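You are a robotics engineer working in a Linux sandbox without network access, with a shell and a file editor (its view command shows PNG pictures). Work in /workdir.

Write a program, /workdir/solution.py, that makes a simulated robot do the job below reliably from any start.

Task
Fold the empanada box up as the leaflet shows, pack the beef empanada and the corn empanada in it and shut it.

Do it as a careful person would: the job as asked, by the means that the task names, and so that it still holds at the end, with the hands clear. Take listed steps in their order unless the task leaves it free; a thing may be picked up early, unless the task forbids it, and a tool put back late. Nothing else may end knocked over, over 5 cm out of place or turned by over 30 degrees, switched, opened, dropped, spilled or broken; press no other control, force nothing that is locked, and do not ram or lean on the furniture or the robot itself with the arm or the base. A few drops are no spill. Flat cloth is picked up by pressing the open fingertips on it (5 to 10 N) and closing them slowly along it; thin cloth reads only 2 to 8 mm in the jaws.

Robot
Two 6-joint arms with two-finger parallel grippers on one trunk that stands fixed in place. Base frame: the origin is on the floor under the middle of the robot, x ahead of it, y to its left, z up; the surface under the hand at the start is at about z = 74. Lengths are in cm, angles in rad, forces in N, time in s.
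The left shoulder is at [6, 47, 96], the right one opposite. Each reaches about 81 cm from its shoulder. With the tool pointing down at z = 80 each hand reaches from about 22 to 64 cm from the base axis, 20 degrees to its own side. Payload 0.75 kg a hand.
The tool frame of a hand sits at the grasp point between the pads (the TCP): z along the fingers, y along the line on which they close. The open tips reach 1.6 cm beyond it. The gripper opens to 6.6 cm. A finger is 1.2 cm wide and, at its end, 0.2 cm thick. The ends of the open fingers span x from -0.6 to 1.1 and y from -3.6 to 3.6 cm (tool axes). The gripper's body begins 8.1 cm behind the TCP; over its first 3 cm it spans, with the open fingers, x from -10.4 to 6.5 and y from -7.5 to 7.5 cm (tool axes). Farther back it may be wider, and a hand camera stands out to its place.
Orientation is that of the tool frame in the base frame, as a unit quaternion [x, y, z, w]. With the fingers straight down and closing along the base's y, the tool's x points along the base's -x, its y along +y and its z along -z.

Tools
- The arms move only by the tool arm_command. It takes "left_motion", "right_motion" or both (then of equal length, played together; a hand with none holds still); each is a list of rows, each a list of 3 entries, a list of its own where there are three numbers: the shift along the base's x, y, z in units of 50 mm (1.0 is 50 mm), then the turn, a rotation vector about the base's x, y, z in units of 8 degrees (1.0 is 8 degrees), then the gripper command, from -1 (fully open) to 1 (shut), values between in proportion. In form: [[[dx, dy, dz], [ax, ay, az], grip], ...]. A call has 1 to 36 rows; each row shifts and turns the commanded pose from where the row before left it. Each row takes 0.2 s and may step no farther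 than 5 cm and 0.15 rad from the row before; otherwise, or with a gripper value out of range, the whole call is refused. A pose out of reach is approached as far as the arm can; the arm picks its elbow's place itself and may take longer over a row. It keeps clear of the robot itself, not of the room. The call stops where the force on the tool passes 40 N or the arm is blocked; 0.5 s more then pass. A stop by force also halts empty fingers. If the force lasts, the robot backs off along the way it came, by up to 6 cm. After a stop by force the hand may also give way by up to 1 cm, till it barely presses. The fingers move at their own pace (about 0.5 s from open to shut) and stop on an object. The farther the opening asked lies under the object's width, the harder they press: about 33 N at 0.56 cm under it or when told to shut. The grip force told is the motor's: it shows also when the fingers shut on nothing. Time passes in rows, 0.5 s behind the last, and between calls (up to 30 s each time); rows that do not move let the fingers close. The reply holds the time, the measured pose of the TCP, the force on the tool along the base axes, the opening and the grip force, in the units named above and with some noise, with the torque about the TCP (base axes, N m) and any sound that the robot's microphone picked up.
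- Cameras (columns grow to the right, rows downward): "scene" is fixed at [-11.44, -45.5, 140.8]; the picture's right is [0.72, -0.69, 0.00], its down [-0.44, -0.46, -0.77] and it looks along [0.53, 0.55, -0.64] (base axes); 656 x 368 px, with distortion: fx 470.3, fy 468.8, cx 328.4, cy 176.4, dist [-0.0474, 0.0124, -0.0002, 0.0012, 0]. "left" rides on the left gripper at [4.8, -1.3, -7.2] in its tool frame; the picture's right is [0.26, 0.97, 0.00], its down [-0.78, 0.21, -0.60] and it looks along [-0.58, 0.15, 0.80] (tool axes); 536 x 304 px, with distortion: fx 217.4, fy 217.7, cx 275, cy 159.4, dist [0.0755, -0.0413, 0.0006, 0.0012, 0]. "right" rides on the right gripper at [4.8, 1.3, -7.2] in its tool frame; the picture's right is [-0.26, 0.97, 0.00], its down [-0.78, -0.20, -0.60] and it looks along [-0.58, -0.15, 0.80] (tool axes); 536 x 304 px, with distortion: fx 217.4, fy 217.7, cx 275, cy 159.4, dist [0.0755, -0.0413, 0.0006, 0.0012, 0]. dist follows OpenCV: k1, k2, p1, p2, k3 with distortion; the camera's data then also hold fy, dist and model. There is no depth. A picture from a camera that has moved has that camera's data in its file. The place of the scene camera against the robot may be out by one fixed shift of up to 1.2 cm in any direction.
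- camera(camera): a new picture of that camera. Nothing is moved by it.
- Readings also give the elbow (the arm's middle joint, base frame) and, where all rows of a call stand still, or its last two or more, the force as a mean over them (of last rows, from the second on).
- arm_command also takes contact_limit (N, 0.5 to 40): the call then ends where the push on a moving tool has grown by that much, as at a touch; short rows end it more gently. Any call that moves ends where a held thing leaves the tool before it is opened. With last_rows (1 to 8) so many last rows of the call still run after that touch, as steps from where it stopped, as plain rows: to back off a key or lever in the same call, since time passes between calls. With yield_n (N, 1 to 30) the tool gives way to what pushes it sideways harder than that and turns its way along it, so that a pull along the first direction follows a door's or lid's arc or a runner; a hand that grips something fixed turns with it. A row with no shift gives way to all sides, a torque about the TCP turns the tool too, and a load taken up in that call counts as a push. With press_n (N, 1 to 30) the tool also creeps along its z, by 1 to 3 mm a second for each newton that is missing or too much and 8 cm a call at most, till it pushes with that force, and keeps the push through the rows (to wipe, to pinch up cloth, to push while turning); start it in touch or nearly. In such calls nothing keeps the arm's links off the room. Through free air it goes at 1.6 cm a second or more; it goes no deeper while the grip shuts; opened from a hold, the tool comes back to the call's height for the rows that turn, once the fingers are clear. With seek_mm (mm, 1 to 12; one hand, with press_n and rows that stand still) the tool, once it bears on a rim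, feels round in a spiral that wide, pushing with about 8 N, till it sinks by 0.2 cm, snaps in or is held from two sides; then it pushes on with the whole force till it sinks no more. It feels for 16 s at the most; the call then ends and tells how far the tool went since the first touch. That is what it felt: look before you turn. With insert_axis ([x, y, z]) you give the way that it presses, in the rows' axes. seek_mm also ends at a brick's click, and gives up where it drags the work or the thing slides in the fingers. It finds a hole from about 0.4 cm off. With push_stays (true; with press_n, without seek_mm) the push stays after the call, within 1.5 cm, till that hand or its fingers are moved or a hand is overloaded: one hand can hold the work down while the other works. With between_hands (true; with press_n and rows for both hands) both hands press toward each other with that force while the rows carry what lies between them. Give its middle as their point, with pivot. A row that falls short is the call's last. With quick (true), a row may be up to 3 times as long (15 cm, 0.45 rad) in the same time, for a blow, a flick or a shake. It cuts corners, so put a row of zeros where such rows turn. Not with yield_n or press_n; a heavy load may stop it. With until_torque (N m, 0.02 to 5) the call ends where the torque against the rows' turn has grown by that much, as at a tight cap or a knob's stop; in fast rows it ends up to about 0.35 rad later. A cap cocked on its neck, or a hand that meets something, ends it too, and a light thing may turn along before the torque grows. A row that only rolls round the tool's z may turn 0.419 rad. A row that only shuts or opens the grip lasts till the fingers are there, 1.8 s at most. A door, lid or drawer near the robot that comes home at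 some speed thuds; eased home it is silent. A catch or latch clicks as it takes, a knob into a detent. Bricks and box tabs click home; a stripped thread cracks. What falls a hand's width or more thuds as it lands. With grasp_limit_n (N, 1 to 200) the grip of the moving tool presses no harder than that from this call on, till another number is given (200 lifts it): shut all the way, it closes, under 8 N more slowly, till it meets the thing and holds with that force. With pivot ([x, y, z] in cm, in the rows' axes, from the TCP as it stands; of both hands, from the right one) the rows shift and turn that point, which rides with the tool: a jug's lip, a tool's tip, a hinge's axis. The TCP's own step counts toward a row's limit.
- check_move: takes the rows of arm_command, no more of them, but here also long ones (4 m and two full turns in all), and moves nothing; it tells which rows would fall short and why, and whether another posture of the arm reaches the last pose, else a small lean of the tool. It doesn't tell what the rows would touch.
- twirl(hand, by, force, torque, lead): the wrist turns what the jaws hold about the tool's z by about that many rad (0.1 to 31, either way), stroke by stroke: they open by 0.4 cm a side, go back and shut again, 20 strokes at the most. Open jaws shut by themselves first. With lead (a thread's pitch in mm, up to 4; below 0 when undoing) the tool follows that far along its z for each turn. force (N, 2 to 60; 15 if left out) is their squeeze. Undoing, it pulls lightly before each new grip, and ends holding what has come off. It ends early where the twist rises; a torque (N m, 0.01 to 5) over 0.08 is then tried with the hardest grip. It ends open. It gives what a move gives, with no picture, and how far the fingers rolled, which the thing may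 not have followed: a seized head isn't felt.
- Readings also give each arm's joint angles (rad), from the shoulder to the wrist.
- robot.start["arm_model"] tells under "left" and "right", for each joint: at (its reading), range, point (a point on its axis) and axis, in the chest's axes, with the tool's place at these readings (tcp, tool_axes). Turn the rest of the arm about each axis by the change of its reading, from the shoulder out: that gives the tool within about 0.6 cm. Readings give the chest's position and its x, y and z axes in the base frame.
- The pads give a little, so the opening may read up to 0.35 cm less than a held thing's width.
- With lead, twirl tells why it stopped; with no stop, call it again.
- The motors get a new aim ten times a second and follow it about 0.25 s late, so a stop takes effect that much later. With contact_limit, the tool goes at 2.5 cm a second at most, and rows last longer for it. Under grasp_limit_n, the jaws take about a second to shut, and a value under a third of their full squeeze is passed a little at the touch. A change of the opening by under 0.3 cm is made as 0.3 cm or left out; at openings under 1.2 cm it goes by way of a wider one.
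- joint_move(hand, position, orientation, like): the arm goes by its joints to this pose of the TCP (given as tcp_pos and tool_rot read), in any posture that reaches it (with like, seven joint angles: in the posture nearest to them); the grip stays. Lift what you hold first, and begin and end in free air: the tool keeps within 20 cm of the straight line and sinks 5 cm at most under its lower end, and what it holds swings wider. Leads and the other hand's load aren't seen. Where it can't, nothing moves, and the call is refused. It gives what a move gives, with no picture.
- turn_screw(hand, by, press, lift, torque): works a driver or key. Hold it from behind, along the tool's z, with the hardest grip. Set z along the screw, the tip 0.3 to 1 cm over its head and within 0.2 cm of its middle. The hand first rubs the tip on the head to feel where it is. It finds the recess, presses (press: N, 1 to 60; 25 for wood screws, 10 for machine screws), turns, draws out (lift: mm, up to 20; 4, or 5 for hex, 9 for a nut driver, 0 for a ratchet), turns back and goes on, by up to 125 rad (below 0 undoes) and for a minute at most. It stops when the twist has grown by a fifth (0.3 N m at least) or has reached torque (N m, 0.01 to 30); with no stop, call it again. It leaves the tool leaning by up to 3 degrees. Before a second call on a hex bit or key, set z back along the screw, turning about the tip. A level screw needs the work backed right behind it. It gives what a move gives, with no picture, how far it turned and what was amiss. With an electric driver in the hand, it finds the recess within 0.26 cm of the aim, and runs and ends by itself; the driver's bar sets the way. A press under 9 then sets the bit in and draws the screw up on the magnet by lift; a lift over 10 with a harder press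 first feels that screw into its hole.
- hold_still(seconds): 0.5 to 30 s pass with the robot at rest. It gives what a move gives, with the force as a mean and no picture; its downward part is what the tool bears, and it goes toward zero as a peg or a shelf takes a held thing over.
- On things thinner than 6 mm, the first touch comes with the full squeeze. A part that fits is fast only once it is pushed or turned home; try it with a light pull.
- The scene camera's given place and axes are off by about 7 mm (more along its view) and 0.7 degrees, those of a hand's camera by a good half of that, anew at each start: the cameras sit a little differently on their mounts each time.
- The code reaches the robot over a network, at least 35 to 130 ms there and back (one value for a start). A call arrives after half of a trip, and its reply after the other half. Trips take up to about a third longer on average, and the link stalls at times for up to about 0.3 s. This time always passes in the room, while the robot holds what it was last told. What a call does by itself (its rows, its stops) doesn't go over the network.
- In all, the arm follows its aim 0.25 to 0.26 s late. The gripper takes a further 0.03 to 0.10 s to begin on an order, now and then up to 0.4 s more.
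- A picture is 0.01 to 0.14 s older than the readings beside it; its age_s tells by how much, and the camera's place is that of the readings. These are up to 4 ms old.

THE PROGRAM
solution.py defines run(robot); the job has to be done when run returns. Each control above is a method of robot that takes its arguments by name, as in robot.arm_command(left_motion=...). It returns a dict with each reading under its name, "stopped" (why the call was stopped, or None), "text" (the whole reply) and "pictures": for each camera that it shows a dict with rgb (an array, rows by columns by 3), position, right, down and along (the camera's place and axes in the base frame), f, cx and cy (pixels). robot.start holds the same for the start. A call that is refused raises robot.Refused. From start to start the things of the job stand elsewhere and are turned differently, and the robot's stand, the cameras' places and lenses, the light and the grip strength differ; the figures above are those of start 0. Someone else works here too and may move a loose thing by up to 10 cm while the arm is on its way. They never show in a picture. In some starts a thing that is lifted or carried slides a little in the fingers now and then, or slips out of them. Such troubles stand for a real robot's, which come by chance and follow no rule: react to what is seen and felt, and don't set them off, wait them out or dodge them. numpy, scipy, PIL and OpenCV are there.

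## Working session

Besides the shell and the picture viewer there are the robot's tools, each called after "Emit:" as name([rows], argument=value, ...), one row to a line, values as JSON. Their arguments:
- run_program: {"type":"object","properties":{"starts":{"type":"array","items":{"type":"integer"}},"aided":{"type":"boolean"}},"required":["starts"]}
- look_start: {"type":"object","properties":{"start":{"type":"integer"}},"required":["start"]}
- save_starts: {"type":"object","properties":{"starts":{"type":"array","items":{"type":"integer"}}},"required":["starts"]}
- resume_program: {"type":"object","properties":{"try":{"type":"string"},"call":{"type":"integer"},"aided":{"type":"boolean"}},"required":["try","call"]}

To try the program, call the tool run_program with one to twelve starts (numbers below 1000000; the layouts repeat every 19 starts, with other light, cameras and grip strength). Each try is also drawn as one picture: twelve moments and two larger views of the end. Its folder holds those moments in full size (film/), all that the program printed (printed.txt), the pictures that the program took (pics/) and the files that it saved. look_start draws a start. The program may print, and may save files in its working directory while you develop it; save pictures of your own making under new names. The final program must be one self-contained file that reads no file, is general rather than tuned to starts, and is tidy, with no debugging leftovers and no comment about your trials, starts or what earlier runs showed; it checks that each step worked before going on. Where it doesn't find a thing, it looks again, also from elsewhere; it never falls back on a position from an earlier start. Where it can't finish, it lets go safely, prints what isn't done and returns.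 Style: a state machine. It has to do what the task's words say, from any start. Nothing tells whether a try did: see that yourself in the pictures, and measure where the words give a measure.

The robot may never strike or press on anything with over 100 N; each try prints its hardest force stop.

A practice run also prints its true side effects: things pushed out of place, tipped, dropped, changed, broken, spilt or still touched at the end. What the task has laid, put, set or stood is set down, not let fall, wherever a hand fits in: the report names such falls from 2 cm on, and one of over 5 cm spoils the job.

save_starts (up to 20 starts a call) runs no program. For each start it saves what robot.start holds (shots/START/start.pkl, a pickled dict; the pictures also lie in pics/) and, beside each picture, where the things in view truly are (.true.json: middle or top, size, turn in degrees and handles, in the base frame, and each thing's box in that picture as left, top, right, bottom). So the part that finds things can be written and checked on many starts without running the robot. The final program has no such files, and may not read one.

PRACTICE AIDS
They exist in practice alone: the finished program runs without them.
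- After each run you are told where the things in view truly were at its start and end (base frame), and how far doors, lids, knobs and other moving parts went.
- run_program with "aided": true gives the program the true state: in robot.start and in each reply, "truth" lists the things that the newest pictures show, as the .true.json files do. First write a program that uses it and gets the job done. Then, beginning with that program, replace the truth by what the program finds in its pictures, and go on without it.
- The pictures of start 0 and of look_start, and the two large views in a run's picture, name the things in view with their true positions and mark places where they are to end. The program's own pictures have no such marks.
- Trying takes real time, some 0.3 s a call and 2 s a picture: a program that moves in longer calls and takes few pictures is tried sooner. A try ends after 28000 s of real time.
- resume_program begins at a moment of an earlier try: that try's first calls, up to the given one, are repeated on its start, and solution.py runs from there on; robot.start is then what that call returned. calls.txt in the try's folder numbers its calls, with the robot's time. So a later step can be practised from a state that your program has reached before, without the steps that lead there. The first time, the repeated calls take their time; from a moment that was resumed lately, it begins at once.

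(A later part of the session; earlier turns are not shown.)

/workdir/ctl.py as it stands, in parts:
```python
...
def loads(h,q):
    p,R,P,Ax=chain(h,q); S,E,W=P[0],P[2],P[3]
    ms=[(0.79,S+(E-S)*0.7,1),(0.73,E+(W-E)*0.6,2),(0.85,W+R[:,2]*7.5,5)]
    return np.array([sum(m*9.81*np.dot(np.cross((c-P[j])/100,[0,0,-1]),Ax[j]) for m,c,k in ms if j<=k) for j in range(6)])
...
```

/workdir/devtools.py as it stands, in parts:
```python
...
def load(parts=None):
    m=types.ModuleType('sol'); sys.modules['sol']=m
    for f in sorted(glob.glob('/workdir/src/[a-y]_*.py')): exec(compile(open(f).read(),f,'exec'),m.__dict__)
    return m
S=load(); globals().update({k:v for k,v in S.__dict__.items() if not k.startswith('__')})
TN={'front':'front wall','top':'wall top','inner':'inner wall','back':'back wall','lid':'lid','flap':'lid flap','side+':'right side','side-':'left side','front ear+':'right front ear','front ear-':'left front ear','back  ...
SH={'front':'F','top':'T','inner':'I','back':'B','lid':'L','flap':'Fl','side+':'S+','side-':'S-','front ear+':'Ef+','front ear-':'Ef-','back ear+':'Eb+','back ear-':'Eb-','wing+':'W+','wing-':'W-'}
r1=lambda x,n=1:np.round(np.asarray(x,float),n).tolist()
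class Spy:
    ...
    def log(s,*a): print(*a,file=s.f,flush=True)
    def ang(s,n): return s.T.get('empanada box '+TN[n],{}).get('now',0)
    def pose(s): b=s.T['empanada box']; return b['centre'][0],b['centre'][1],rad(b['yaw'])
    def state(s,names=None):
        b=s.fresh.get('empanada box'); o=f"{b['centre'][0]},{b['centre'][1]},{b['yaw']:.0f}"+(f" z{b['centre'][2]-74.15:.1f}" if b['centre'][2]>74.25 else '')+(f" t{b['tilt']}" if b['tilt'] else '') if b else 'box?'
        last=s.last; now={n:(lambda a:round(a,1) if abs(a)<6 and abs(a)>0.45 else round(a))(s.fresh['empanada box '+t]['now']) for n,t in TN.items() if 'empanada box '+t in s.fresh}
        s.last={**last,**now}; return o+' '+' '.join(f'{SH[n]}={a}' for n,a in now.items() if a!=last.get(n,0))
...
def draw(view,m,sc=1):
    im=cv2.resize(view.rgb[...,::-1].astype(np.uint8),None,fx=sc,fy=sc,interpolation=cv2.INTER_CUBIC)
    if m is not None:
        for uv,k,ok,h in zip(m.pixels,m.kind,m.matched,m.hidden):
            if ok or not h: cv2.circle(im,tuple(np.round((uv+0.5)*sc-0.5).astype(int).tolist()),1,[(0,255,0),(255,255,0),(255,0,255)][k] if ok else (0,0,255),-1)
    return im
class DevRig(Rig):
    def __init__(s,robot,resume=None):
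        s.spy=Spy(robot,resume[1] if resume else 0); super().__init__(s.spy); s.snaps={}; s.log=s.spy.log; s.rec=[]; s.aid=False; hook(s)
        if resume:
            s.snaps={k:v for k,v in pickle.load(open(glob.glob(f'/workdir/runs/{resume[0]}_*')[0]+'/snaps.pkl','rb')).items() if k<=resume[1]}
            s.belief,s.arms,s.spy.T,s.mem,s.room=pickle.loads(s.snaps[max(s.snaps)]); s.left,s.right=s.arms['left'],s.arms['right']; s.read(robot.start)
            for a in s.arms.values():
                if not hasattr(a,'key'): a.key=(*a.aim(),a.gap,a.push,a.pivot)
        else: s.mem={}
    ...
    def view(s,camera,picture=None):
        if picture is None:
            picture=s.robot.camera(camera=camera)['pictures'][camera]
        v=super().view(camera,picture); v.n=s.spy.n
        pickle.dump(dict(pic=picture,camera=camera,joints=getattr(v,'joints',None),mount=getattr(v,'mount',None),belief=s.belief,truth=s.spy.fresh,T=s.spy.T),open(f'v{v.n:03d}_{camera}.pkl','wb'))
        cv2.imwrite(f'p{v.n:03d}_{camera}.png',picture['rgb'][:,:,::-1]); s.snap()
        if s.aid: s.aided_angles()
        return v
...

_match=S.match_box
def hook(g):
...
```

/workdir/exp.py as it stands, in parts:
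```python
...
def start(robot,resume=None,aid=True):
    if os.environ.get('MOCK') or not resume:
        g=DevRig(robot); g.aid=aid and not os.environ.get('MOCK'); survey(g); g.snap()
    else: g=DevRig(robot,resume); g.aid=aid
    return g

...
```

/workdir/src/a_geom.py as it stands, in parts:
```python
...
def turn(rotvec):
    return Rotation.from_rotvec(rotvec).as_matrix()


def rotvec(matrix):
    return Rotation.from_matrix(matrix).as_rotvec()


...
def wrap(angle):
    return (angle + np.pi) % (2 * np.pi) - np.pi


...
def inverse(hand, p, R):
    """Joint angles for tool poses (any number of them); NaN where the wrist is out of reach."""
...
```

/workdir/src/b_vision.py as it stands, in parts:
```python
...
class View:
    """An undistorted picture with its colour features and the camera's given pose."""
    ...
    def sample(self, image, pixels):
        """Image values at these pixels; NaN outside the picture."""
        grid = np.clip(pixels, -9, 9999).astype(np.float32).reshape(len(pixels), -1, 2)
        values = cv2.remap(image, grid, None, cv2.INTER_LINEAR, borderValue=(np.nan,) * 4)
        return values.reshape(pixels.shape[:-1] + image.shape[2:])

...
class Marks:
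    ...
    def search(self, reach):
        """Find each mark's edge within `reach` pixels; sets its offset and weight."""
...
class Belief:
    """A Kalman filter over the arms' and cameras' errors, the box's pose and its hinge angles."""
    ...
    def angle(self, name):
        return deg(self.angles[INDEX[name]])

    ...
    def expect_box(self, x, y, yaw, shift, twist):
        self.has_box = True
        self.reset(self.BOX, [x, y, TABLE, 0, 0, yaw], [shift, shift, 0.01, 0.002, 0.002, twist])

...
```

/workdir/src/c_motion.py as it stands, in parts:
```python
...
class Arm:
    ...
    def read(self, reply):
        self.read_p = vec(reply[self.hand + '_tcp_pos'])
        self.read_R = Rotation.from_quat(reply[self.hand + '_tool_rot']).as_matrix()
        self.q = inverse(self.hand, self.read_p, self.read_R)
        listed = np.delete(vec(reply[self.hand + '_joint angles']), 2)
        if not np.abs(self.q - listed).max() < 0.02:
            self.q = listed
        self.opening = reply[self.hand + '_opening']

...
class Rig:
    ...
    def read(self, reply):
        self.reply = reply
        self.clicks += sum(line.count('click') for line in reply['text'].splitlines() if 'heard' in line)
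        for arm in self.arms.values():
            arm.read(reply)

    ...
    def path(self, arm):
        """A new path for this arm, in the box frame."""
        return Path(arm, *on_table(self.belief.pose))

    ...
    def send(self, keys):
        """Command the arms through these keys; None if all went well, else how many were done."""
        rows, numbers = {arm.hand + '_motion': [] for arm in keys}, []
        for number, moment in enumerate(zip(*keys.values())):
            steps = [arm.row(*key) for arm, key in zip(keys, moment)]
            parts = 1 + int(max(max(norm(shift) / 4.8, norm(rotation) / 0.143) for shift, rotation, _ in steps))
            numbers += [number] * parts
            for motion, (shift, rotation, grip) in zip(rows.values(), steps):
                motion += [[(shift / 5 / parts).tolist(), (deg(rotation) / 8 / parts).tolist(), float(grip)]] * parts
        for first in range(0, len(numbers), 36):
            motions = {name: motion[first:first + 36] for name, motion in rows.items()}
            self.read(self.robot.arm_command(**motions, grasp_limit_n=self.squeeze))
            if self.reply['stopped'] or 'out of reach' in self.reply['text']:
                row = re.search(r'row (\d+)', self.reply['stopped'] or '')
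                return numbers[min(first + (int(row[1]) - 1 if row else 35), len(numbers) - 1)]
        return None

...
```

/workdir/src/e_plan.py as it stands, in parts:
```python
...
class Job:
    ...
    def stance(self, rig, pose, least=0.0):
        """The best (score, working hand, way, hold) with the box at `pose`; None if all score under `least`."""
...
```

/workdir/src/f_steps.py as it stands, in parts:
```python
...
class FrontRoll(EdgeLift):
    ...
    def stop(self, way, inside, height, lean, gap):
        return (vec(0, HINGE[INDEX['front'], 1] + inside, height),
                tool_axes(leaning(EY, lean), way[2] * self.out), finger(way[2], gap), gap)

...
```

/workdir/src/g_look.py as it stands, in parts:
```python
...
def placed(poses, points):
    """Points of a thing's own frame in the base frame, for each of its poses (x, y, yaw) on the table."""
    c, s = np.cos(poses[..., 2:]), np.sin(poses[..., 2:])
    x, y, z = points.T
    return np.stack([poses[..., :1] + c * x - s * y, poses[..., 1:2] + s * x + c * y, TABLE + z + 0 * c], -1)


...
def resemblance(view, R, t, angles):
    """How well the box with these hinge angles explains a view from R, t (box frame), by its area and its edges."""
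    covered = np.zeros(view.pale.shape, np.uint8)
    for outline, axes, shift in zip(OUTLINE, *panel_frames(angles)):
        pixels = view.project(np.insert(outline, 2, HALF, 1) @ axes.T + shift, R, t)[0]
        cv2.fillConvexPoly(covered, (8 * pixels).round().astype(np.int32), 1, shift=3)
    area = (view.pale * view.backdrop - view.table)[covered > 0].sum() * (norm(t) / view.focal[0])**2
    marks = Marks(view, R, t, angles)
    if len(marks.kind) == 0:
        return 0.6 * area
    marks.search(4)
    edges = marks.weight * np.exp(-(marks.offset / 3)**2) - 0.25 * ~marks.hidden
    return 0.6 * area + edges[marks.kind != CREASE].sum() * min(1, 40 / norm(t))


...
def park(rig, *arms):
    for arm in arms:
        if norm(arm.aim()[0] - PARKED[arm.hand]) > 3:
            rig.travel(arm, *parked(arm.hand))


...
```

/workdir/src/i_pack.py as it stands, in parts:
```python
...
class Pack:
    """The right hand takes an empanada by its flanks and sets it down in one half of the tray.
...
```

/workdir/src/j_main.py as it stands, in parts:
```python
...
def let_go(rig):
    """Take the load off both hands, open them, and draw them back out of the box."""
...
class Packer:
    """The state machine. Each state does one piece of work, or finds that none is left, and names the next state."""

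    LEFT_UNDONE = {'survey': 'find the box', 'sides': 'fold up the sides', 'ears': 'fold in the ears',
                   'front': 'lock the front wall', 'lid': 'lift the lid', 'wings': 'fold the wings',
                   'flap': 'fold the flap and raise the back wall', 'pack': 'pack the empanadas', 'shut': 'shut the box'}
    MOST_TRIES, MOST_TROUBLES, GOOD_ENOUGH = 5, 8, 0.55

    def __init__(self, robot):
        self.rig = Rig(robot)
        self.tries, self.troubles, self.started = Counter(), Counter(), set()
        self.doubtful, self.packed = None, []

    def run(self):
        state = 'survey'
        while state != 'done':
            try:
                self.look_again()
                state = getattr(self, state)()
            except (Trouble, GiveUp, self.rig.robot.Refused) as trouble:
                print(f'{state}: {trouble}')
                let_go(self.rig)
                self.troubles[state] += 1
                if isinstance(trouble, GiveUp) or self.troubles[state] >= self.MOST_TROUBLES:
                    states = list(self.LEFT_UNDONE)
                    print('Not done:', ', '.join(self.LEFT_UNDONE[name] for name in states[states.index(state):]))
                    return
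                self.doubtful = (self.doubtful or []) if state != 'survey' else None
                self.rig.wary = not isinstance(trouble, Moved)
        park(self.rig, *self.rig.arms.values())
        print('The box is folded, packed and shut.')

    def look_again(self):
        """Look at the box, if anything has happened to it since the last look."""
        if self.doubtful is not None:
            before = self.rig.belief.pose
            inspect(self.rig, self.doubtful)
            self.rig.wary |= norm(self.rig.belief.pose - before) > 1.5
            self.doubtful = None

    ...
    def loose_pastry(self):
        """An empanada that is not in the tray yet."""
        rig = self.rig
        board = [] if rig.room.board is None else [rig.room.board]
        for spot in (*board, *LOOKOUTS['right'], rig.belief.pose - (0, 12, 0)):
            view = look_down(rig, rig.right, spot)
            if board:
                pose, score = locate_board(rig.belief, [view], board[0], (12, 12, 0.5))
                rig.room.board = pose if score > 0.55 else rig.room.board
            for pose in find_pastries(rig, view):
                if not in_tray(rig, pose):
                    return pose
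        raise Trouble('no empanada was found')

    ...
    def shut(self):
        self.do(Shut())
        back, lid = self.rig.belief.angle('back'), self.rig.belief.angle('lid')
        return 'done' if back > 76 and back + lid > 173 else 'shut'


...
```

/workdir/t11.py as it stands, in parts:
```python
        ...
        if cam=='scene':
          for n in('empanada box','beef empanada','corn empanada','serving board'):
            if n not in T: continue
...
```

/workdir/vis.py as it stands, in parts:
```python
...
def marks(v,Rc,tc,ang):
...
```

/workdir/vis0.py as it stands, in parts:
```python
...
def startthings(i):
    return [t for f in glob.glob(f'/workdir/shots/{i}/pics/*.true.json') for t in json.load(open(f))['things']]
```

```bash
cd /workdir && cat src/b_vision.py
```

```text
# ---------------------------------------------------------------- seeing

OUTLINE_EDGE, CUT_EDGE, CREASE = 0, 1, 2


class View:
    """An undistorted picture with its colour features and the camera's given pose."""

    def __init__(self, picture):
        u, _, v = np.linalg.svd(np.column_stack([picture[k] for k in ('right', 'down', 'along')]))
        self.R, self.t = u @ v, vec(picture['position'])
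        self.focal = vec(picture['f'], picture.get('fy', picture['f']))
        self.centre = vec(picture['cx'], picture['cy'])
        matrix = np.column_stack([np.diag([*self.focal, 1])[:, :2], [*self.centre, 1]])
        self.rgb = cv2.undistort(picture['rgb'], matrix, vec(picture.get('dist', [0] * 5))).astype(np.float32)
        self.size = vec(self.rgb.shape[1::-1])
        log = np.log(cv2.GaussianBlur(self.rgb, (0, 0), 0.6) + 6)
        self.pink = log @ np.float32([0.6, -1, 0.4])
        self.light = log.mean(-1)
        self.brown = log[..., 0] - log[..., 2]
        self.features = np.dstack([self.pink, self.light, self.brown])
        self.dark = min(4.3, np.percentile(self.light, 75) - 0.8)
        self.split, self.marks = self.card_table_split(), None
        self.classify()

    def card_table_split(self):
        """The pinkness halfway between the green table's and the card's."""
        split, pink = -0.062, self.pink[(self.light > self.dark + 0.3) & (self.brown < 0.45)]
        for _ in range(3):
            near = pink[np.abs(pink - split) < 0.1]
            table, card = near[near < split], near[near > split]
            if min(len(table), len(card)) > 1500:
                split = np.clip((np.median(table) + np.median(card)) / 2, -0.095, -0.03)
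        return split

    def classify(self):
        """How much each pixel looks like the table, like card or paper, like food, and like the board or food."""
        def above(image, level, width):
            return np.clip((image - level) / width + 0.5, 0, 1)

        green = (self.pink < self.split) & (self.light > self.dark) & (self.brown < 0.45)
        cast, level = np.median(self.features[green], 0)[:0:-1] if green.sum() > 500 else (0.15, self.dark + 0.6)
        warm = self.brown - cast
        bright, pinkish = above(self.light, self.dark, 0.2), above(self.pink, self.split, 0.03)
        plain = 1 - above(warm, 0.25, 0.1)
        self.table, self.pale = bright * plain * (1 - pinkish), bright * plain * pinkish
        golden = above(warm, 0.36, 0.1)
        food = (golden > 0.5) & ((self.rgb[..., 0] + 6) * (1 - np.exp(-warm)) > 0.37 * np.exp(level))
        self.pastry = cv2.morphologyEx(food.astype(np.uint8), cv2.MORPH_OPEN, np.ones((3, 3)))
        self.features[cv2.morphologyEx(self.pastry, cv2.MORPH_OPEN, np.ones((15, 15))) > 0] = 0
        self.wood = np.maximum(golden * above(self.light, self.dark - 0.4, 0.2), (1 - bright) * pinkish * above(warm, 0.1, 0.1))

    def blank_out(self, mask):
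        """Make these pixels count as showing nothing."""
        self.covered = mask > 0
        for image in (self.features, self.table, self.pale, self.pastry, self.wood):
            image[self.covered] = 0

    def project(self, points, R, t):
        c = (points - t) @ R
        return self.centre + self.focal * c[..., :2] / np.maximum(c[..., 2:], 0.3), c[..., 2]

    def rays(self, pixels, R):
        return np.column_stack([(pixels - self.centre) / self.focal, np.ones(len(pixels))]) @ R.T

    def sample(self, image, pixels):
        """Image values at these pixels; NaN outside the picture."""
        grid = np.clip(pixels, -9, 9999).astype(np.float32).reshape(len(pixels), -1, 2)
        values = cv2.remap(image, grid, None, cv2.INTER_LINEAR, borderValue=(np.nan,) * 4)
        return values.reshape(pixels.shape[:-1] + image.shape[2:])

    def edge_geometry(self, points, along, outward, R, t):
        """Pixels and picture normals of edge points, and how they move along these with the point."""
        pixels, depth = self.project(points, R, t)
        tangent = unit(self.project(points + 0.02 * along, R, t)[0] - pixels)
        normal = np.column_stack([-tangent[:, 1], tangent[:, 0]])
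        away = self.project(points + 0.02 * outward, R, t)[0] - pixels
        normal *= np.sign((normal * away).sum(1) + 1e-12)[:, None]
        gain = normal * self.focal / depth[:, None]
        gain = np.column_stack([gain, -(gain * (pixels - self.centre) / self.focal).sum(1)]) @ R.T
        return pixels, normal, gain


class Marks:
    """The box's edges that a camera at R, t (box frame) should see, and their derivatives."""

    def __init__(self, view, R, t, angles):
        frames = panel_frames(angles)
        axes = frames[0][EDGE_PANEL]
        points = apply(axes, EDGE_POINT) + frames[1][EDGE_PANEL]
        along, out, normal = apply(axes, EDGE_ALONG), apply(axes, EDGE_OUT), axes[:, :, 2]
        distance, ray = norm(points - t, axis=1), unit(points - t)
        pixel_size = distance / view.focal[0]
        aside = unit(np.cross(ray, along))
        aside *= np.sign((aside * out).sum(1) + 1e-9)[:, None]
        pixels, depth = view.project(points, R, t)
        _, other = first_panel(frames, t, ray, EDGE_PANEL)
        seen = ((depth > 2) & (pixels > 4).all(1) & (pixels < view.size - 5).all(1)
                & (np.abs((ray * along).sum(1)) < 0.97) & (other > distance - 0.35))
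        corner = points + normal * HALF * np.sign((aside * normal).sum(1))[:, None]
        face = points - normal * HALF * np.sign((ray * normal).sum(1))[:, None]
        on_card = first_panel(frames, t, corner + 2.5 * aside * pixel_size[:, None] - t)[0] >= 0
        outline = seen & ~on_card
        cut = (seen & on_card & (EDGE_HINGE < 0) & (-(ray * out).sum(1) * 2 * HALF > 1.2 * pixel_size)
               & (points[:, 2] > 0.6))
        crease = (seen & on_card & (EDGE_HINGE == EDGE_PANEL) & (np.abs(angles[EDGE_PANEL]) < 0.12)
                  & (np.abs((ray * normal).sum(1)) > 0.3) & ~MOVED_BY[EDGE_PANEL, INDEX['front']])
        chosen = np.concatenate([np.flatnonzero(mask) for mask in (outline, cut, crease)])
        points = np.concatenate([corner[outline], points[cut], face[crease]])
        self.kind = np.repeat([OUTLINE_EDGE, CUT_EDGE, CREASE], [outline.sum(), cut.sum(), crease.sum()])
        self.panel = EDGE_PANEL[chosen]
        self.pixels, self.normal, gain = view.edge_geometry(points, along[chosen], aside[chosen], R, t)
        pivots, hinge_axes = apply(frames[0], HINGE) + frames[1], apply(frames[0], AXIS)
        by_hinge = np.einsum('nk,njk->nj', gain, np.cross(hinge_axes, points[:, None] - pivots))
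        self.jacobian = np.column_stack([-gain, -np.cross(points - t, gain), by_hinge * MOVED_BY[self.panel]])
        self.view = view

    def responses(self, reach):
        """How well each mark's kind of edge shows at each offset along its normal, and where it is hidden."""
        view, pad = self.view, 6
        steps = np.arange(-reach - pad, reach + pad + 1)
        tangent = self.normal[:, ::-1] * [1, -1]
        pixels = (self.pixels[:, None, None] + steps[:, None, None] * self.normal[:, None, None]
                  + vec(-2, 0, 2)[:, None] * tangent[:, None, None])
        values = view.sample(view.features, pixels)
        dark = ~(values[..., 1].min(2) > view.dark - 0.7 * (self.kind == CUT_EDGE)[:, None])
        pink, light, brown = np.moveaxis(np.nan_to_num(values.mean(2)), -1, 0)

        def at(profile, *offsets):
            return np.mean([profile[:, pad + k:profile.shape[1] - pad + k] for k in offsets], 0)

        def cardlike(pinkness):
            return np.clip((pinkness - view.split) / 0.03 + 0.5, 0, 1)

        outline = ((at(pink, -1, -2) - at(pink, 1, 2)) / 0.05
                   * cardlike(at(pink, -2, -3)) * (1 - cardlike(at(pink, 3, 4))))
        cut = ((at(brown, -1, 0, 0, 1) - np.maximum(at(brown, 4), at(brown, -4))) / 0.06
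               + np.clip((np.minimum(at(light, 4), at(light, -4)) - at(light, -1, 0, 0, 1)) / 0.25, 0, 1))
        crease = ((np.minimum(at(light, 4, 5), at(light, -4, -5)) - at(light, -1, 0, 0, 1)) / 0.03
                  * cardlike(at(pink, 0)))
        hidden = at(dark, -5, -3, 3, 5) > 0
        return np.choose(self.kind[:, None], [outline, cut, crease]) * ~hidden, hidden

    def search(self, reach):
        """Find each mark's edge within `reach` pixels; sets its offset and weight."""
        response, hidden = self.responses(reach + 1)
        steps, middle = np.arange(-reach, reach + 1), response[:, 1:-1]
        peak = (middle >= response[:, :-2]) & (middle > response[:, 2:]) & (middle > 0.6)
        score = peak * (np.minimum(middle, 1.5) * np.exp(-1.4 * (steps / reach)**2) + 0.01 * middle)
        best, n = score.argmax(1), np.arange(len(score))
        a, b, c = (response[n, best + k] for k in range(3))
        self.offset = (steps[best] + 0.5 * (a - c) / np.minimum(a - 2 * b + c, -1e-6)
                       - 0.9 * (self.kind == OUTLINE_EDGE))
        self.weight = (score[n, best] > 0) * np.clip(b / 1.5, 0, 1) * vec(1, 0.7, 0.7)[self.kind]
        self.hidden = hidden[:, reach + 1]


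def robust_step(jacobian, offset, weight, scale, prior_information, prior_offset):
    """One robust least-squares step, and the information that the measurements carry."""
    step = np.zeros(jacobian.shape[1])
    for width in (2, 1, 1, 1, 1):
        w = weight / (1 + ((offset - jacobian @ step) / (scale * width))**2) / (2 * scale)**2
        information = jacobian.T @ (jacobian * w[:, None])
        step = np.linalg.solve(information + prior_information,
                               jacobian.T @ (w * offset) - prior_information @ prior_offset)
    return step, information


def fit_box(view, R, t, angles, covariance, start=None, reaches=(24, 16, 10, 6, 4, 3, 3)):
    """Change of the camera's pose (box frame) and of the hinges that lays the model on the picture."""
    prior = np.linalg.inv(covariance)
    change = np.zeros(len(prior)) if start is None else start.copy()
    for reach in reaches:
        marks = Marks(view, turn(change[3:6]) @ R, t + change[:3], angles + change[6:])
        if len(marks.kind) < 10:
            return None
        marks.search(reach)
        step, information = robust_step(marks.jacobian, marks.offset, marks.weight, max(0.7, reach / 5),
                                        prior, change)
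        change += step
    marks.matched = (marks.weight > 0) & (np.abs(marks.offset - marks.jacobian @ step) < 1.8)
    return change, np.linalg.inv(information + prior), marks


def fit_mount(view, R, t):
    """Shift and turn of a hand camera from its given pose R, t (tool frame), from the open fingertips."""
    corners = vec([-0.49, 3.35, 0.07], [-0.08, 3.28, 1.67], [0.91, 3.3, 1.67], [1.48, 3.3, 0.07])
    shares = np.linspace(0.15, 0.85, 6)[:, None]
    points = np.concatenate([a + (b - a) * shares for a, b in zip(corners, corners[1:])])
    along = np.repeat(np.diff(corners, axis=0), len(shares), 0)
    outward = np.cross(along, EY)
    points, along, outward = (np.concatenate([v, v * [1, -1, 1]]) for v in (points, along, outward))
    prior, change, grey = np.diag(vec([0.3] * 3 + [0.004] * 3)**-2), np.zeros(6), view.rgb.mean(-1)
    for reach in (22, 14, 8, 4, 3):
        pixels, normal, gain = view.edge_geometry(points, along, outward, turn(change[3:]) @ R, t + change[:3])
        steps = np.arange(-reach - 2, reach + 3)
        profile = np.nan_to_num(view.sample(grey, pixels[:, None] + steps[:, None] * normal[:, None]))
        rise = (profile[:, 3:-1] - profile[:, 1:-3]) * (profile[:, 4:] + 8 > 1.35 * (profile[:, :-4] + 8))
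        rise *= profile[:, :-4] < 95
        best, n = np.clip(rise.argmax(1), 1, 2 * reach - 1), np.arange(len(rise))
        a, b, c = (rise[n, best + k] for k in (-1, 0, 1))
        offset = best - reach + np.clip(0.5 * (a - c) / np.minimum(a - 2 * b + c, -1e-6), -1, 1)
        jacobian = np.column_stack([-gain, -np.cross(points - t - change[:3], gain)])
        step, information = robust_step(jacobian, offset, (b > 12) * 1.0, max(0.6, reach / 5), prior, change)
        change += step
    matched = (b > 12) & (np.abs(offset - jacobian @ step) < 1.2)
    return (change, np.linalg.inv(information + prior)) if matched.sum() >= 28 else None


class Belief:
    """A Kalman filter over the arms' and cameras' errors, the box's pose and its hinge angles."""

    ARM = {'left': 0, 'right': 22}
    OFFSETS, SAG, BASE, MOUNT = np.arange(6), np.arange(6, 10), np.arange(10, 16), np.arange(16, 22)
    SCENE, BOX, HINGES = np.arange(44, 50), np.arange(50, 56), np.arange(56, 56 + COUNT)
    PICTURE_NOISE = np.diag(vec([0.08] * 3 + [0.004] * 3 + [0.002] * COUNT)**2)

    def __init__(self):
        arm = ([0.02] * 3 + [0.06] * 3 + [0.001, 0.002, 0.015, 0.015]
               + [0.4] * 3 + [0.008] * 3 + [0.3] * 3 + [0.004] * 3)
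        self.spread = np.diag(vec(2 * arm + [0.9] * 3 + [0.009] * 3 + [1e-3] * (6 + COUNT))**2)
        self.mean = np.zeros(len(self.spread))
        self.mean[self.BOX[2]] = TABLE
        self.has_box = False

    @property
    def angles(self):
        return self.mean[self.HINGES]

    @property
    def pose(self):
        return self.mean[self.BOX[[0, 1, 5]]]

    def angle(self, name):
        return deg(self.angles[INDEX[name]])

    def box(self, state=None):
        """The box frame's origin and axes."""
        x, y, z, roll, pitch, yaw = (self.mean if state is None else state)[self.BOX]
        return vec(x, y, z), turn_z(yaw) @ turn(vec(roll, pitch, 0))

    def take_over(self, other):
        self.mean, self.spread, self.has_box = other.mean, other.spread, other.has_box

    def reset(self, indices, mean, deviation):
        self.mean[indices] = mean
        self.spread[indices, :] = self.spread[:, indices] = 0
        self.spread[indices, indices] = np.square(deviation)

    def expect_box(self, x, y, yaw, shift, twist):
        self.has_box = True
        self.reset(self.BOX, [x, y, TABLE, 0, 0, yaw], [shift, shift, 0.01, 0.002, 0.002, twist])

    def loosen_box(self, shift, twist):
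        self.expect_box(*self.pose, shift, twist)

    def expect_angle(self, name, degrees, deviation):
        self.reset(self.HINGES[[INDEX[name]]], rad(degrees), rad(deviation))

    def joint_errors(self, hand, q, state):
        sag = np.concatenate([[0], state[self.ARM[hand] + self.SAG], [0]])
        return state[self.ARM[hand] + self.OFFSETS] + sag * gravity_torques(hand, q)

    def tool(self, hand, q, state=None):
        """Where the tool truly is at these joint readings."""
        state = self.mean if state is None else state
        base = state[self.ARM[hand] + self.BASE]
        p, R = linkage(hand, q + self.joint_errors(hand, q, state))[:2]
        return shoulder(hand) + base[:3] + turn(base[3:]) @ (p - shoulder(hand)), turn(base[3:]) @ R

    def joints(self, hand, p, R, sag=True):
        """The joint readings that truly put the tool there."""
        base = self.mean[self.ARM[hand] + self.BASE]
        q = inverse(hand, shoulder(hand) + (p - shoulder(hand) - base[:3]) @ turn(base[3:]), turn(-base[3:]) @ R)
        if sag and np.isfinite(q).all():
            return q - self.joint_errors(hand, q, self.mean)
        return q - self.mean[self.ARM[hand] + self.OFFSETS]

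    def camera(self, view, state=None):
        """The true axes and place of the camera that took this view."""
        state = self.mean if state is None else state
        if view.camera == 'scene':
            return turn(state[self.SCENE[3:]]) @ view.R, view.t + state[self.SCENE[:3]]
        p, R = self.tool(view.camera, view.joints, state)
        mount = state[self.ARM[view.camera] + self.MOUNT]
        return R @ turn(mount[3:]) @ view.mount[0], p + R @ (view.mount[1] + mount[:3])

    def camera_on_box(self, view, state=None):
        (R, t), (origin, axes) = self.camera(view, state), self.box(state)
        return axes.T @ R, (t - origin) @ axes

    def prediction(self, view):
        """The camera's pose in the box frame, and the derivatives and covariance of it and the hinges."""
        R, t = self.camera_on_box(view)
        jacobian = np.zeros((6 + COUNT, len(self.mean)))
        jacobian[6:, self.HINGES] = np.eye(COUNT)
        own = self.SCENE if view.camera == 'scene' else self.ARM[view.camera] + np.arange(22)
        for k in (*own, *self.BOX):
            state = self.mean.copy()
            state[k] += 1e-5
            R2, t2 = self.camera_on_box(view, state)
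            jacobian[:6, k] = np.concatenate([t2 - t, rotvec(R2 @ R.T)]) / 1e-5
        return R, t, jacobian, jacobian @ self.spread @ jacobian.T + self.PICTURE_NOISE

    def absorb(self, jacobian, before, change, after):
        """Take in a fit that moved a prediction by `change` and narrowed it from `before` to `after`."""
        gain = self.spread @ jacobian.T @ np.linalg.inv(before)
        self.mean = self.mean + gain @ change
        spread = self.spread - gain @ (before - after) @ gain.T
        self.spread = (spread + spread.T) / 2

    def calibrate_mount(self, view):
        fit = fit_mount(view, *view.mount)
        if fit is not None:
            indices = self.ARM[view.camera] + self.MOUNT
            self.mean[indices] = fit[0]
            self.spread[np.ix_(indices, indices)] = fit[1]
        return fit is not None
```

```bash
cd /workdir && python3 - <<'E'
import re
s=open('devtools.py').read()
i=s.index('class DevRig')
new='''def light(view):
    if view is None: return None
    v=View.__new__(View); v.__dict__.update({k:view.__dict__[k] for k in ('R','t','focal','centre','size','covered','mount','camera','joints')}); return v
class DevRig(Rig):
    def __init__(s,robot,n=0):
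        s.spy=Spy(robot,n); super().__init__(s.spy); s.log=s.spy.log; s.keep=True
    def play(s,*paths,tag='',**kw):
        err=None
        try: super().play(*paths,**kw)
        except Trouble as e: err=e
        o=f'{s.spy.n} {tag or sys._getframe(1).f_code.co_name}'
        if o.endswith('travel') and not err: return
        for p in paths:
            a=p.arm; P,R=a.pose(); P2,R2=a.aim(); e=(P+R@a.pivot-P2-R2@a.pivot)@p.axes
            o+=f" |{a.hand[0]} e{r1(e,2)} {deg(norm(rotvec(R@R2.T))):.1f} F{r1(vec(s.reply[a.hand+'_ft_force'])@p.axes,0)}".replace('.0,',',').replace('.0]',']').replace(', ',',')+(f" o{a.opening}/{s.reply[a.hand+'_finger_force']:.0f}" if a.opening<6.5 and a.opening>0.03 else '')
        ex=[l for l in s.reply['text'].split('\\n') if l and not l.startswith(('time_s','left_','right_','chest','left joints','right joints','stops so far'))]
        s.log(o,'|',s.spy.state(),*ex,*([f'TROUBLE {err}'] if err else []))
        if err: raise err
    def send(s,keys):
        d=super().send(keys)
        if d is not None: s.log(s.spy.n,'STOP at key',d,s.reply['stopped'],s.spy.state())
        return d
    def wait(s,t): super().wait(t); s.log(s.spy.n,'wait',s.spy.state())
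    def jump(s,arm,q): s.log(s.spy.n,'JUMP',arm.hand,r1(arm.q-q,3)); super().jump(arm,q)
    def view(s,camera,picture=None):
        if picture is None:
            picture=s.robot.camera(camera=camera)['pictures'][camera]
        v=super().view(camera,picture); v.n=s.spy.n
        pickle.dump(dict(pic=picture,camera=camera,joints=getattr(v,'joints',None),mount=getattr(v,'mount',None),belief=s.belief,room=s.room,hands={h:(a.q,a.opening) for h,a in s.arms.items()},truth=s.spy.fresh,T=s.spy.T),open(f'v{v.n:03d}_{camera}.pkl','wb'))
        cv2.imwrite(f'p{v.n:03d}_{camera}.png',picture['rgb'][:,:,::-1])
        return v
    def errors(s):
        b=s.belief; t=s.spy.T.get('empanada box')
        if not t: return f'box{r1(b.pose[:2])},{deg(b.pose[2]):.0f} '+' '.join(f'{SH[n]}~{b.angle(n):.0f}' for n in TN if abs(b.angle(n))>4)
        return f"err{r1(b.pose[:2]-t['centre'][:2])},{deg(wrap(b.pose[2]-rad(t['yaw']))):.1f} "+' '.join(f'{SH[n]}~{b.angle(n):.0f}({s.spy.ang(n):.0f})' for n in TN if abs(b.angle(n)-s.spy.ang(n))>4)

ORIG={k:getattr(S,k) for k in ('match_box','inspect','check_box','move_box','find_pastries','survey')}
def hook(g):
    def match(belief,view,guess=None):
        p0=belief.pose; ok=ORIG['match_box'](belief,view,guess); m=view.marks; d=belief.pose-p0
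        if m is not None and hasattr(m,'pixels'): cv2.imwrite(f'p{view.n:03d}_{view.camera}.png',draw(view,m))
        g.log(' ',view.n,'fit',view.camera[0],'ok' if ok else 'BAD',f'{m.matched.sum()}/{(~m.hidden).sum()}' if m is not None else '',f'd{r1(d[:2],2)},{deg(d[2]):.1f}'); return ok
    def told(name):
        def call(rig,*a):
            t=time.process_time()
            try: return ORIG[name](rig,*a)
            finally: g.log(g.spy.n,name.upper(),g.errors(),'|',g.spy.state(),f'cpu{time.process_time()-t:.0f}')
        return call
    def move(rig,h,route):
        g.log(f'MOVE {h.hand} {"press" if h.pressed else "grip"} {r1(h.point)} to {r1(route[-1][:2])},{deg(route[-1][2]):.0f} in {len(route)}'); return ORIG['move_box'](rig,h,route)
    def past(rig,view):
        f=ORIG['find_pastries'](rig,view); g.log(' ',view.n,'pastries',[(r1(p[:2]),round(deg(p[2]))) for p in f],'true',[(t['centre'],t['yaw']) for n,t in g.spy.fresh.items() if n.endswith('empanada')]); return f
    S.match_box=match; S.move_box=move; S.find_pastries=past
    for k in ('inspect','check_box','survey'): setattr(S,k,told(k))
class Halt(BaseException): pass
class DevPacker(Packer):
    def __init__(s,robot,resume=None,stop=None,rig=None):
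        S.Rig=lambda r:(rig or DevRig)(r,resume[1] if resume else 0); super().__init__(robot); g=s.rig; hook(g); s.snaps={}; s.stop=stop
        if resume:
            s.snaps={k:v for k,v in pickle.load(open(glob.glob(f'/workdir/runs/{resume[0]}_*')[0]+'/snaps.pkl','rb')).items() if k<=resume[1]}
            own,rg=pickle.loads(s.snaps[resume[1]]); s.__dict__.update(own); g.spy.T=rg.pop('T'); g.__dict__.update(rg); g.left,g.right=g.arms['left'],g.arms['right']; g.read(robot.start)
            for a in g.arms.values(): g.jump(a,a.aim_q)
    def snap(s):
        g=s.rig
        for a in g.arms.values(): a.view=light(a.view)
        s.snaps[g.spy.n]=pickle.dumps(({k:v for k,v in s.__dict__.items() if k not in('rig','snaps','stop')},dict(T=g.spy.T,**{k:getattr(g,k) for k in ('belief','room','wary','clicks','squeeze','arms')})))
        pickle.dump(s.snaps,open('snaps.pkl','wb'))
    def step(s):
        s.rig.log(f'== {s.rig.spy.n} {s.state} t={s.rig.spy.t:.0f} wall={time.time()-T0:.0f} cpu={time.process_time():.0f}'); s.snap()
        if s.stop and s.stop(s): raise Halt
        try: return super().step()
        except (Trouble,GiveUp) as e: s.rig.log(f'!! {s.state}: {type(e).__name__} {e} @',*(f.name for f in traceback.extract_tb(e.__traceback__)[2:])); raise
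    def choose(s,jobs,also=None):
        t=time.process_time(); r=super().choose(jobs,also); hand,way,hold,job=r; b=s.rig.belief
        s.rig.log(f'JOB {type(job).__name__} {job.name} {job.stance(s.rig,b.pose)[0]:.2f} {hand} {way} hold',hold and (r1(hold.spot[:2]),hold.lean),f'at {r1(b.pose[:2])},{deg(b.pose[2]):.0f} cpu{time.process_time()-t:.0f}'); return r
T0=time.time()
def drive(robot,resume=None,stop=None,rig=None):
    p=DevPacker(robot,resume,stop,rig)
    try: p.run()
    except Halt: pass
    except Exception: p.rig.log(traceback.format_exc()); raise
    p.rig.log(f'END {p.state} t={p.rig.spy.t:.0f} wall={time.time()-T0:.0f} cpu={time.process_time():.0f}'); return p
'''
s=s[:i].replace('time,re','time,re,traceback')+new
open('devtools.py','w').write(s)

j=open('src/j_main.py').read()
old=j[j.index("    def __init__(self, robot):\n        self.rig = Rig"):j.index("    def look_again")]
new='''    def __init__(self, robot):
        self.rig, self.state = Rig(robot), 'survey'
        self.tries, self.troubles, self.started = Counter(), Counter(), set()
        self.doubtful, self.packed = None, []

    def run(self):
        while self.state != 'done':
            try:
                self.state = self.step()
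            except (Trouble, GiveUp, self.rig.robot.Refused) as trouble:
                print(f'{self.state}: {trouble}')
                let_go(self.rig)
                self.troubles[self.state] += 1
                if isinstance(trouble, GiveUp) or self.troubles[self.state] >= self.MOST_TROUBLES:
                    left = list(self.WORK)[list(self.WORK).index(self.state):]
                    print('Not done:', ', '.join(self.WORK[state] for state in left))
                    return
                self.doubtful = (self.doubtful or []) if self.state != 'survey' else None
                self.rig.wary = not isinstance(trouble, Moved)
        park(self.rig, *self.rig.arms.values())
        print('The box is folded, packed and shut.')

    def step(self):
        self.look_again()
        return getattr(self, self.state)()

'''
j=j.replace(old,new).replace("""    LEFT_UNDONE = {'survey': 'find the box', 'sides': 'fold up the sides', 'ears': 'fold in the ears',
                   'front': 'lock the front wall', 'lid': 'lift the lid', 'wings': 'fold the wings',
                   'flap': 'fold the flap and raise the back wall', 'pack': 'pack the empanadas', 'shut': 'shut the box'}""",
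"""    WORK = {'survey': 'find the box', 'sides': 'fold up the sides', 'ears': 'fold in the ears',
            'front': 'lock the front wall', 'lid': 'lift the lid', 'wings': 'fold the wings',
            'flap': 'fold the flap and raise the back wall', 'pack': 'pack the empanadas', 'shut': 'shut the box'}""")
open('src/j_main.py','w').write(j)
E
cat > mock.py <<'E'
"kinematic stand-in for the robot with perfect seeing, to test planning: python3 mock.py START..."
import sys,os,runpy,copy,traceback; sys.path.insert(0,'/workdir')
from devtools import *
import devtools,vis0
class Mock:
    class Refused(Exception): pass
    def __init__(s,i):
        s.start=pickle.load(open(f'/workdir/shots/{i}/start.pkl','rb')); s.th={t['name']:t for t in vis0.startthings(i)}; s.room=pickle.load(open(f'/workdir/v/room{i}.pkl','rb'))
        s.start['truth']=[]; s.r={k:v for k,v in s.start.items() if k!='pictures'}; s.r['text']='heard: click'
        s.c={h:(vec(s.r[h+'_tcp_pos']),Rotation.from_quat(s.r[h+'_tool_rot']).as_matrix()) for h in SIGN}; s.rows=0; s.calls=0; s.pics=0; s.lim=200
        s.loose=[vec(*s.th[n]['centre'][:2],rad(s.th[n]['yaw'])) for n in ('beef empanada','corn empanada')]; s.packed=[]
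    def reply(s):
        s.calls+=1; s.r['time_s']=s.rows*0.2
        for h,(p,R) in s.c.items():
            s.r[h+'_tcp_pos']=p.tolist(); s.r[h+'_tool_rot']=Rotation.from_matrix(R).as_quat().tolist(); s.r[h+'_joint angles']=np.insert(inverse(h,p,R),2,0).tolist()
        return dict(s.r)
    def arm_command(s,**k):
        s.lim=k.get('grasp_limit_n',s.lim)
        for h in SIGN:
            rows=k.get(h+'_motion') or []; assert len(rows)<=36
            for d,w,g in rows:
                assert norm(d)<=1 and norm(w)*rad(8)<=0.15 and -1<=g<=1,(d,w,g)
                s.c[h]=(s.c[h][0]+5*vec(d),turn(vec(w)*rad(8))@s.c[h][1]); s.r[h+'_opening']=max(0.3 if s.lim>10 else 4.2,3.3*(1-g)); s.rows+=1
        return s.reply()
    def hold_still(s,seconds): s.rows+=5*seconds; return s.reply()
    def joint_move(s,hand,position,orientation,like): s.c[hand]=(vec(position),Rotation.from_quat(orientation).as_matrix()); return s.reply()
    def camera(s,camera): s.pics+=1; return dict(s.reply(),pictures={camera:None})
class MockRig(DevRig):
    def view(s,camera,picture=None):
        if picture is not None: s.__dict__.setdefault('first',{})[camera]=Rig.view(s,camera,picture)
        else: s.robot.camera(camera=camera)
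        v=copy.copy(s.first[camera]); v.n=0; v.marks=types.SimpleNamespace(matched=np.ones(99,bool),hidden=np.zeros(99,bool))
        if camera in s.arms: a=s.arms[camera]; v.t=a.read_p+a.read_R@v.mount[1]
        return v
SET=Pack.set_down
def patch(m):
    def find(belief,*a): belief.expect_box(*m.room['box'],1,.1); return belief
    def room(rig,*a): rig.room.board,rig.room.leaflet,rig.room.table=m.room['board'],m.room['leaflet'],m.room['table']
    def down(s,rig,arm,way,frame,pose):
        SET(s,rig,arm,way,frame,pose)
        if pose==s.place: m.loose=[p for p in m.loose if norm((p-s.pastry)[:2])>1]; m.packed.append(vec(way[3]*3.2,0.6,0))
    ORIG['match_box']=lambda *a:True; S.explain=lambda b,*a:b; S.find_box=find; S.map_room=room; Belief.calibrate_mount=lambda *a:True; S.locate_board=lambda *a:(m.room['board'],1)
    ORIG['find_pastries']=lambda rig,v:m.loose+[vec(*placed(rig.belief.pose,p[None])[0,:2],rig.belief.pose[2]+np.pi/2) for p in m.packed]; Pack.set_down=down
if __name__=='__main__':
  for i in sys.argv[1:]:
    os.makedirs(f'/tmp/mock/{i}',exist_ok=True); os.chdir(f'/tmp/mock/{i}'); m=Mock(int(i)); patch(m); t=time.time(); out=sys.stdout; sys.stdout=open('printed.txt','w')
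    p=drive(m,rig=MockRig,stop=lambda p:sum(p.troubles.values())>=2); sys.stdout=out
    L=open('log.txt').read().split('\n')
    print(i,p.state,f'{m.rows*0.2:.0f}s {m.calls}c {m.pics}p cpu{time.time()-t:.0f}',' '.join('M' if l[:4]=='MOVE' else l[:90] if l[0]=='!' else l.split()[1][:2]+re.search(r' (\d\.\d)\d (.)',l).expand(r'\2\1') for l in L if l[:4] in('MOVE','JOB ') or l[:2]=='!!'),flush=True)
E
cat > solution.py <<'E'
import sys; sys.path.insert(0,'/workdir')
from devtools import drive
def run(robot): drive(robot)
E
export OMP_NUM_THREADS=1 OPENBLAS_NUM_THREADS=1; time python3 mock.py 0
```

```text
Traceback (most recent call last):
  File "/workdir/mock.py", line 47, in <module>
    p=drive(m,rig=MockRig,stop=lambda p:sum(p.troubles.values())>=2); sys.stdout=out
  File "/workdir/devtools.py", line 115, in drive
    try: p.run()
         ~~~~~^^
  File "/workdir/src/j_main.py", line 44, in run
    self.state = self.step()
                 ~~~~~~~~~^^
  File "/workdir/devtools.py", line 107, in step
    try: return super().step()
                ~~~~~~~~~~~~^^
  File "/workdir/src/j_main.py", line 60, in step
    return getattr(self, self.state)()
           ~~~~~~~~~~~~~~~~~~~~~~~~~^^
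  File "/workdir/src/j_main.py", line 193, in pack
    self.do(job, also=Shut())
    ~~~~~~~^^^^^^^^^^^^^^^^^^
  File "/workdir/src/j_main.py", line 100, in do
    *stance, job = self.choose(jobs, also)
                   ~~~~~~~~~~~^^^^^^^^^^^^
  File "/workdir/devtools.py", line 110, in choose
    t=time.process_time(); r=super().choose(jobs,also); hand,way,hold,job=r; b=s.rig.belief
                             ~~~~~~~~~~~~~~^^^^^^^^^^^
  File "/workdir/src/j_main.py", line 93, in choose
    self.look_again()
    ~~~~~~~~~~~~~~~^^
  File "/workdir/src/j_main.py", line 66, in look_again
    inspect(self.rig, self.doubtful)
    ~~~~~~~^^^^^^^^^^^^^^^^^^^^^^^^^
  File "/workdir/devtools.py", line 82, in call
    try: return ORIG[name](rig,*a)
                ~~~~~~~~~~^^^^^^^^
  File "/workdir/src/g_look.py", line 253, in inspect
    views.append(look_at_hinges(rig, names, views))
                 ~~~~~~~~~~~~~~^^^^^^^^^^^^^^^^^^^
  File "/workdir/src/g_look.py", line 241, in look_at_hinges
    costs = vec([doubt(rig, arm, *pose, names) for pose in zip(p, R)]) + norm(q - arm.q, axis=1) / 2
                 ~~~~~^^^^^^^^^^^^^^^^^^^^^^^^
  File "/workdir/src/g_look.py", line 224, in doubt
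    covered = cv2.dilate(view.covered.astype(np.uint8), np.ones((25, 25)))[tuple(marks.pixels.round().astype(int).T[::-1])]
              ~~~~~~~~~~~~~~~~~~~~~~~~~~~~~~~~~~~~~~~~~~~~~~~~~~~~~~~~~~~~^^^^^^^^^^^^^^^^^^^^^^^^^^^^^^^^^^^^^^^^^^^^^^^^^
IndexError: index 537 is out of bounds for axis 1 with size 536

real	0m38.575s
user	0m35.621s
sys	0m2.792s
```

```bash
cd /workdir && python3 - <<'E'
s=open('src/g_look.py').read()
s=s.replace("""    covered = cv2.dilate(view.covered.astype(np.uint8), np.ones((25, 25)))[tuple(marks.pixels.round().astype(int).T[::-1])]
""","""    if len(marks.kind) == 0:
        return np.inf
    covered = view.sample(cv2.dilate(view.covered.astype(np.float32), np.ones((25, 25))), marks.pixels)
""")
open('src/g_look.py','w').write(s)
E
export OMP_NUM_THREADS=1 OPENBLAS_NUM_THREADS=1; (python3 mock.py 0 2 4 6 8 > /tmp/m1.txt 2>&1 &  python3 mock.py 1 3 5 7 9 > /tmp/m2.txt 2>&1; wait); cat /tmp/m1.txt /tmp/m2.txt
```

```text
0 done 1096s 461c 112p cpu41 M Sir1.0 M Fol0.8 M Sir1.0 Fol0.6 Eal1.0 Eal1.0 Eal1.0 Eal0.5 M Frl0.6 M Lir1.0 M Wir1.0 Wir1.0 M Wir1.0 M Wir1.0 M Flr1.0 M Par1.0 Par1.0 Shl1.0
2 done 1099s 460c 109p cpu41 Sir0.8 M For0.9 M Sir1.0 M Fol0.8 Eal1.0 Eal1.0 Eal1.0 M Eal1.0 M Frl0.6 M Lir1.0 Wir1.0 Wir1.0 M Wir1.0 Wir0.7 M Flr1.0 M Par1.0 Par1.0 Shl1.0
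4 done 1118s 467c 109p cpu40 M Sir0.9 Fol0.3 M Sir1.0 M Fol0.8 Ear1.0 Eal1.0 M Eal1.0 Eal1.0 M Frl0.6 Lir0.8 M Wir1.0 Wir1.0 M Wir1.0 Wir1.0 M Flr1.0 M Par1.0 Par0.9 Shl0.9
6 sides 77s 44c 12p cpu2 !! sides: Trouble the hands cannot get at the back ear+ @ sides do choose choose !! sides: Trouble the hands cannot get at the back ear+ @ sides do choose choose
8 done 1088s 428c 100p cpu34 Sir0.9 Fol0.6 M Sir1.0 M Fol0.5 Eal1.0 Eal1.0 Eal1.0 Eal0.9 M Frl0.6 Lir0.6 Wir1.0 Wir1.0 M Wir1.0 Wir0.9 M Flr0.9 M Par1.0 Par0.9 Shl1.0
1 sides 69s 39c 12p cpu3 !! sides: Trouble the hands cannot get at the back ear+ @ sides do choose choose !! sides: Trouble the hands cannot get at the back ear+ @ sides do choose choose
3 sides 193s 83c 22p cpu15 M Sil0.2 M Fol0.8 !! sides: Trouble the hands cannot get at the back ear- @ sides do choose choose !! sides: Trouble the hands cannot get at the back ear- @ sides do choose choose
5 done 1082s 442c 106p cpu36 M Sir1.0 M Fol0.5 Sil0.5 M Fol0.8 Eal1.0 Eal1.0 Eal1.0 Eal1.0 M Frl0.6 Lir1.0 M Wir1.0 Wir1.0 M Wir1.0 Wir1.0 M Flr1.0 M Par1.0 Par0.7 Shl1.0
7 done 1096s 452c 109p cpu41 M Sir1.0 M For1.0 M Sir1.0 Fol0.6 Eal1.0 Eal1.0 Eal1.0 Eal0.8 M Frl0.6 M Lir1.0 M Wir1.0 Wir1.0 M Wir1.0 Wir0.6 M Flr0.9 M Par1.0 Par1.0 Shl1.0
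9 lid 776s 288c 67p cpu23 M Sir1.0 M Fol0.8 M Sir0.9 M Fol0.5 Eal1.0 Eal1.0 Eal1.0 Eal1.0 M Frl0.6 Lir1.0 !! lid: NoWay out of the right arm's reach @ lid do run perform play play play Lir1.0 !! lid: NoWay out of the right arm's reach @ lid do run perform play play play
```

```bash
cd /workdir && export OMP_NUM_THREADS=1 OPENBLAS_NUM_THREADS=1; (python3 mock.py 10 12 14 16 18 > /tmp/m1.txt 2>&1 &  python3 mock.py 11 13 15 17 > /tmp/m2.txt 2>&1; wait); cat /tmp/m1.txt /tmp/m2.txt | cut -c1-330
```

```text
10 lid 768s 288c 67p cpu24 M Sir1.0 M Fol0.8 M Sir0.8 M Fol0.8 Eal1.0 Eal1.0 Eal0.9 Eal0.9 M Frl0.6 Lir1.0 !! lid: NoWay out of the right arm's reach @ lid do run perform play play play Lir1.0 !! lid: NoWay out of the right arm's reach @ lid do run perform play play play
12 sides 155s 75c 19p cpu4 M Sil0.2 !! sides: NoWay out of the left arm's reach @ sides do run perform play play play Sil0.2 !! sides: NoWay out of the left arm's reach @ sides do run perform play play play
14 done 1108s 469c 112p cpu42 M Sir0.2 M Fol0.5 M Sir1.0 M Fol0.8 Eal1.0 Eal1.0 Eal1.0 Eal1.0 M Frl0.6 M Lir1.0 M Wir1.0 Wir1.0 M Wir1.0 Wir0.9 M Flr1.0 M Par1.0 Par1.0 Shl1.0
16 done 1091s 453c 109p cpu37 M Sir1.0 M For0.9 M Sir1.0 M Fol0.8 Eal1.0 Eal1.0 Eal1.0 M Eal1.0 M Frl0.6 Lir0.9 Wir0.5 Wir1.0 M Wir1.0 Wir0.8 M Flr0.9 M Par1.0 Par1.0 Shl1.0
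18 done 1060s 425c 100p cpu34 Sir1.0 M For0.9 Sil1.0 M Fol0.8 Eal1.0 Eal1.0 Eal1.0 Eal1.0 M Frl0.6 Lir1.0 Wir0.9 Wir1.0 M Wir1.0 Wir0.8 M Flr0.9 M Par1.0 Par1.0 Shl1.0
11 sides 119s 70c 19p cpu4 M Sir0.2 !! sides: NoWay out of the right arm's reach @ sides do run perform lift_edge play play pl Sir0.2 !! sides: NoWay out of the right arm's reach @ sides do run perform lift_edge play play pl
13 done 1094s 454c 106p cpu38 M Sir1.0 Fol0.8 M Sir0.9 M Fol0.8 Eal1.0 Eal1.0 Eal1.0 Eal0.9 M Frl0.6 M Lir1.0 Wir0.6 Wir1.0 M Wir1.0 Wir1.0 M Flr1.0 M Par1.0 Par1.0 Shl0.9
15 sides 145s 64c 16p cpu2 Sir0.9 !! sides: NoWay out of the right arm's reach @ sides do run perform play play play Sir0.9 !! sides: NoWay out of the right arm's reach @ sides do run perform play play play
17 sides 127s 59c 15p cpu3 M Sil0.1 !! sides: NoWay out of the left arm's reach @ sides do run perform play play play Sil0.1 !! sides: NoWay out of the left arm's reach @ sides do run perform play play play
```

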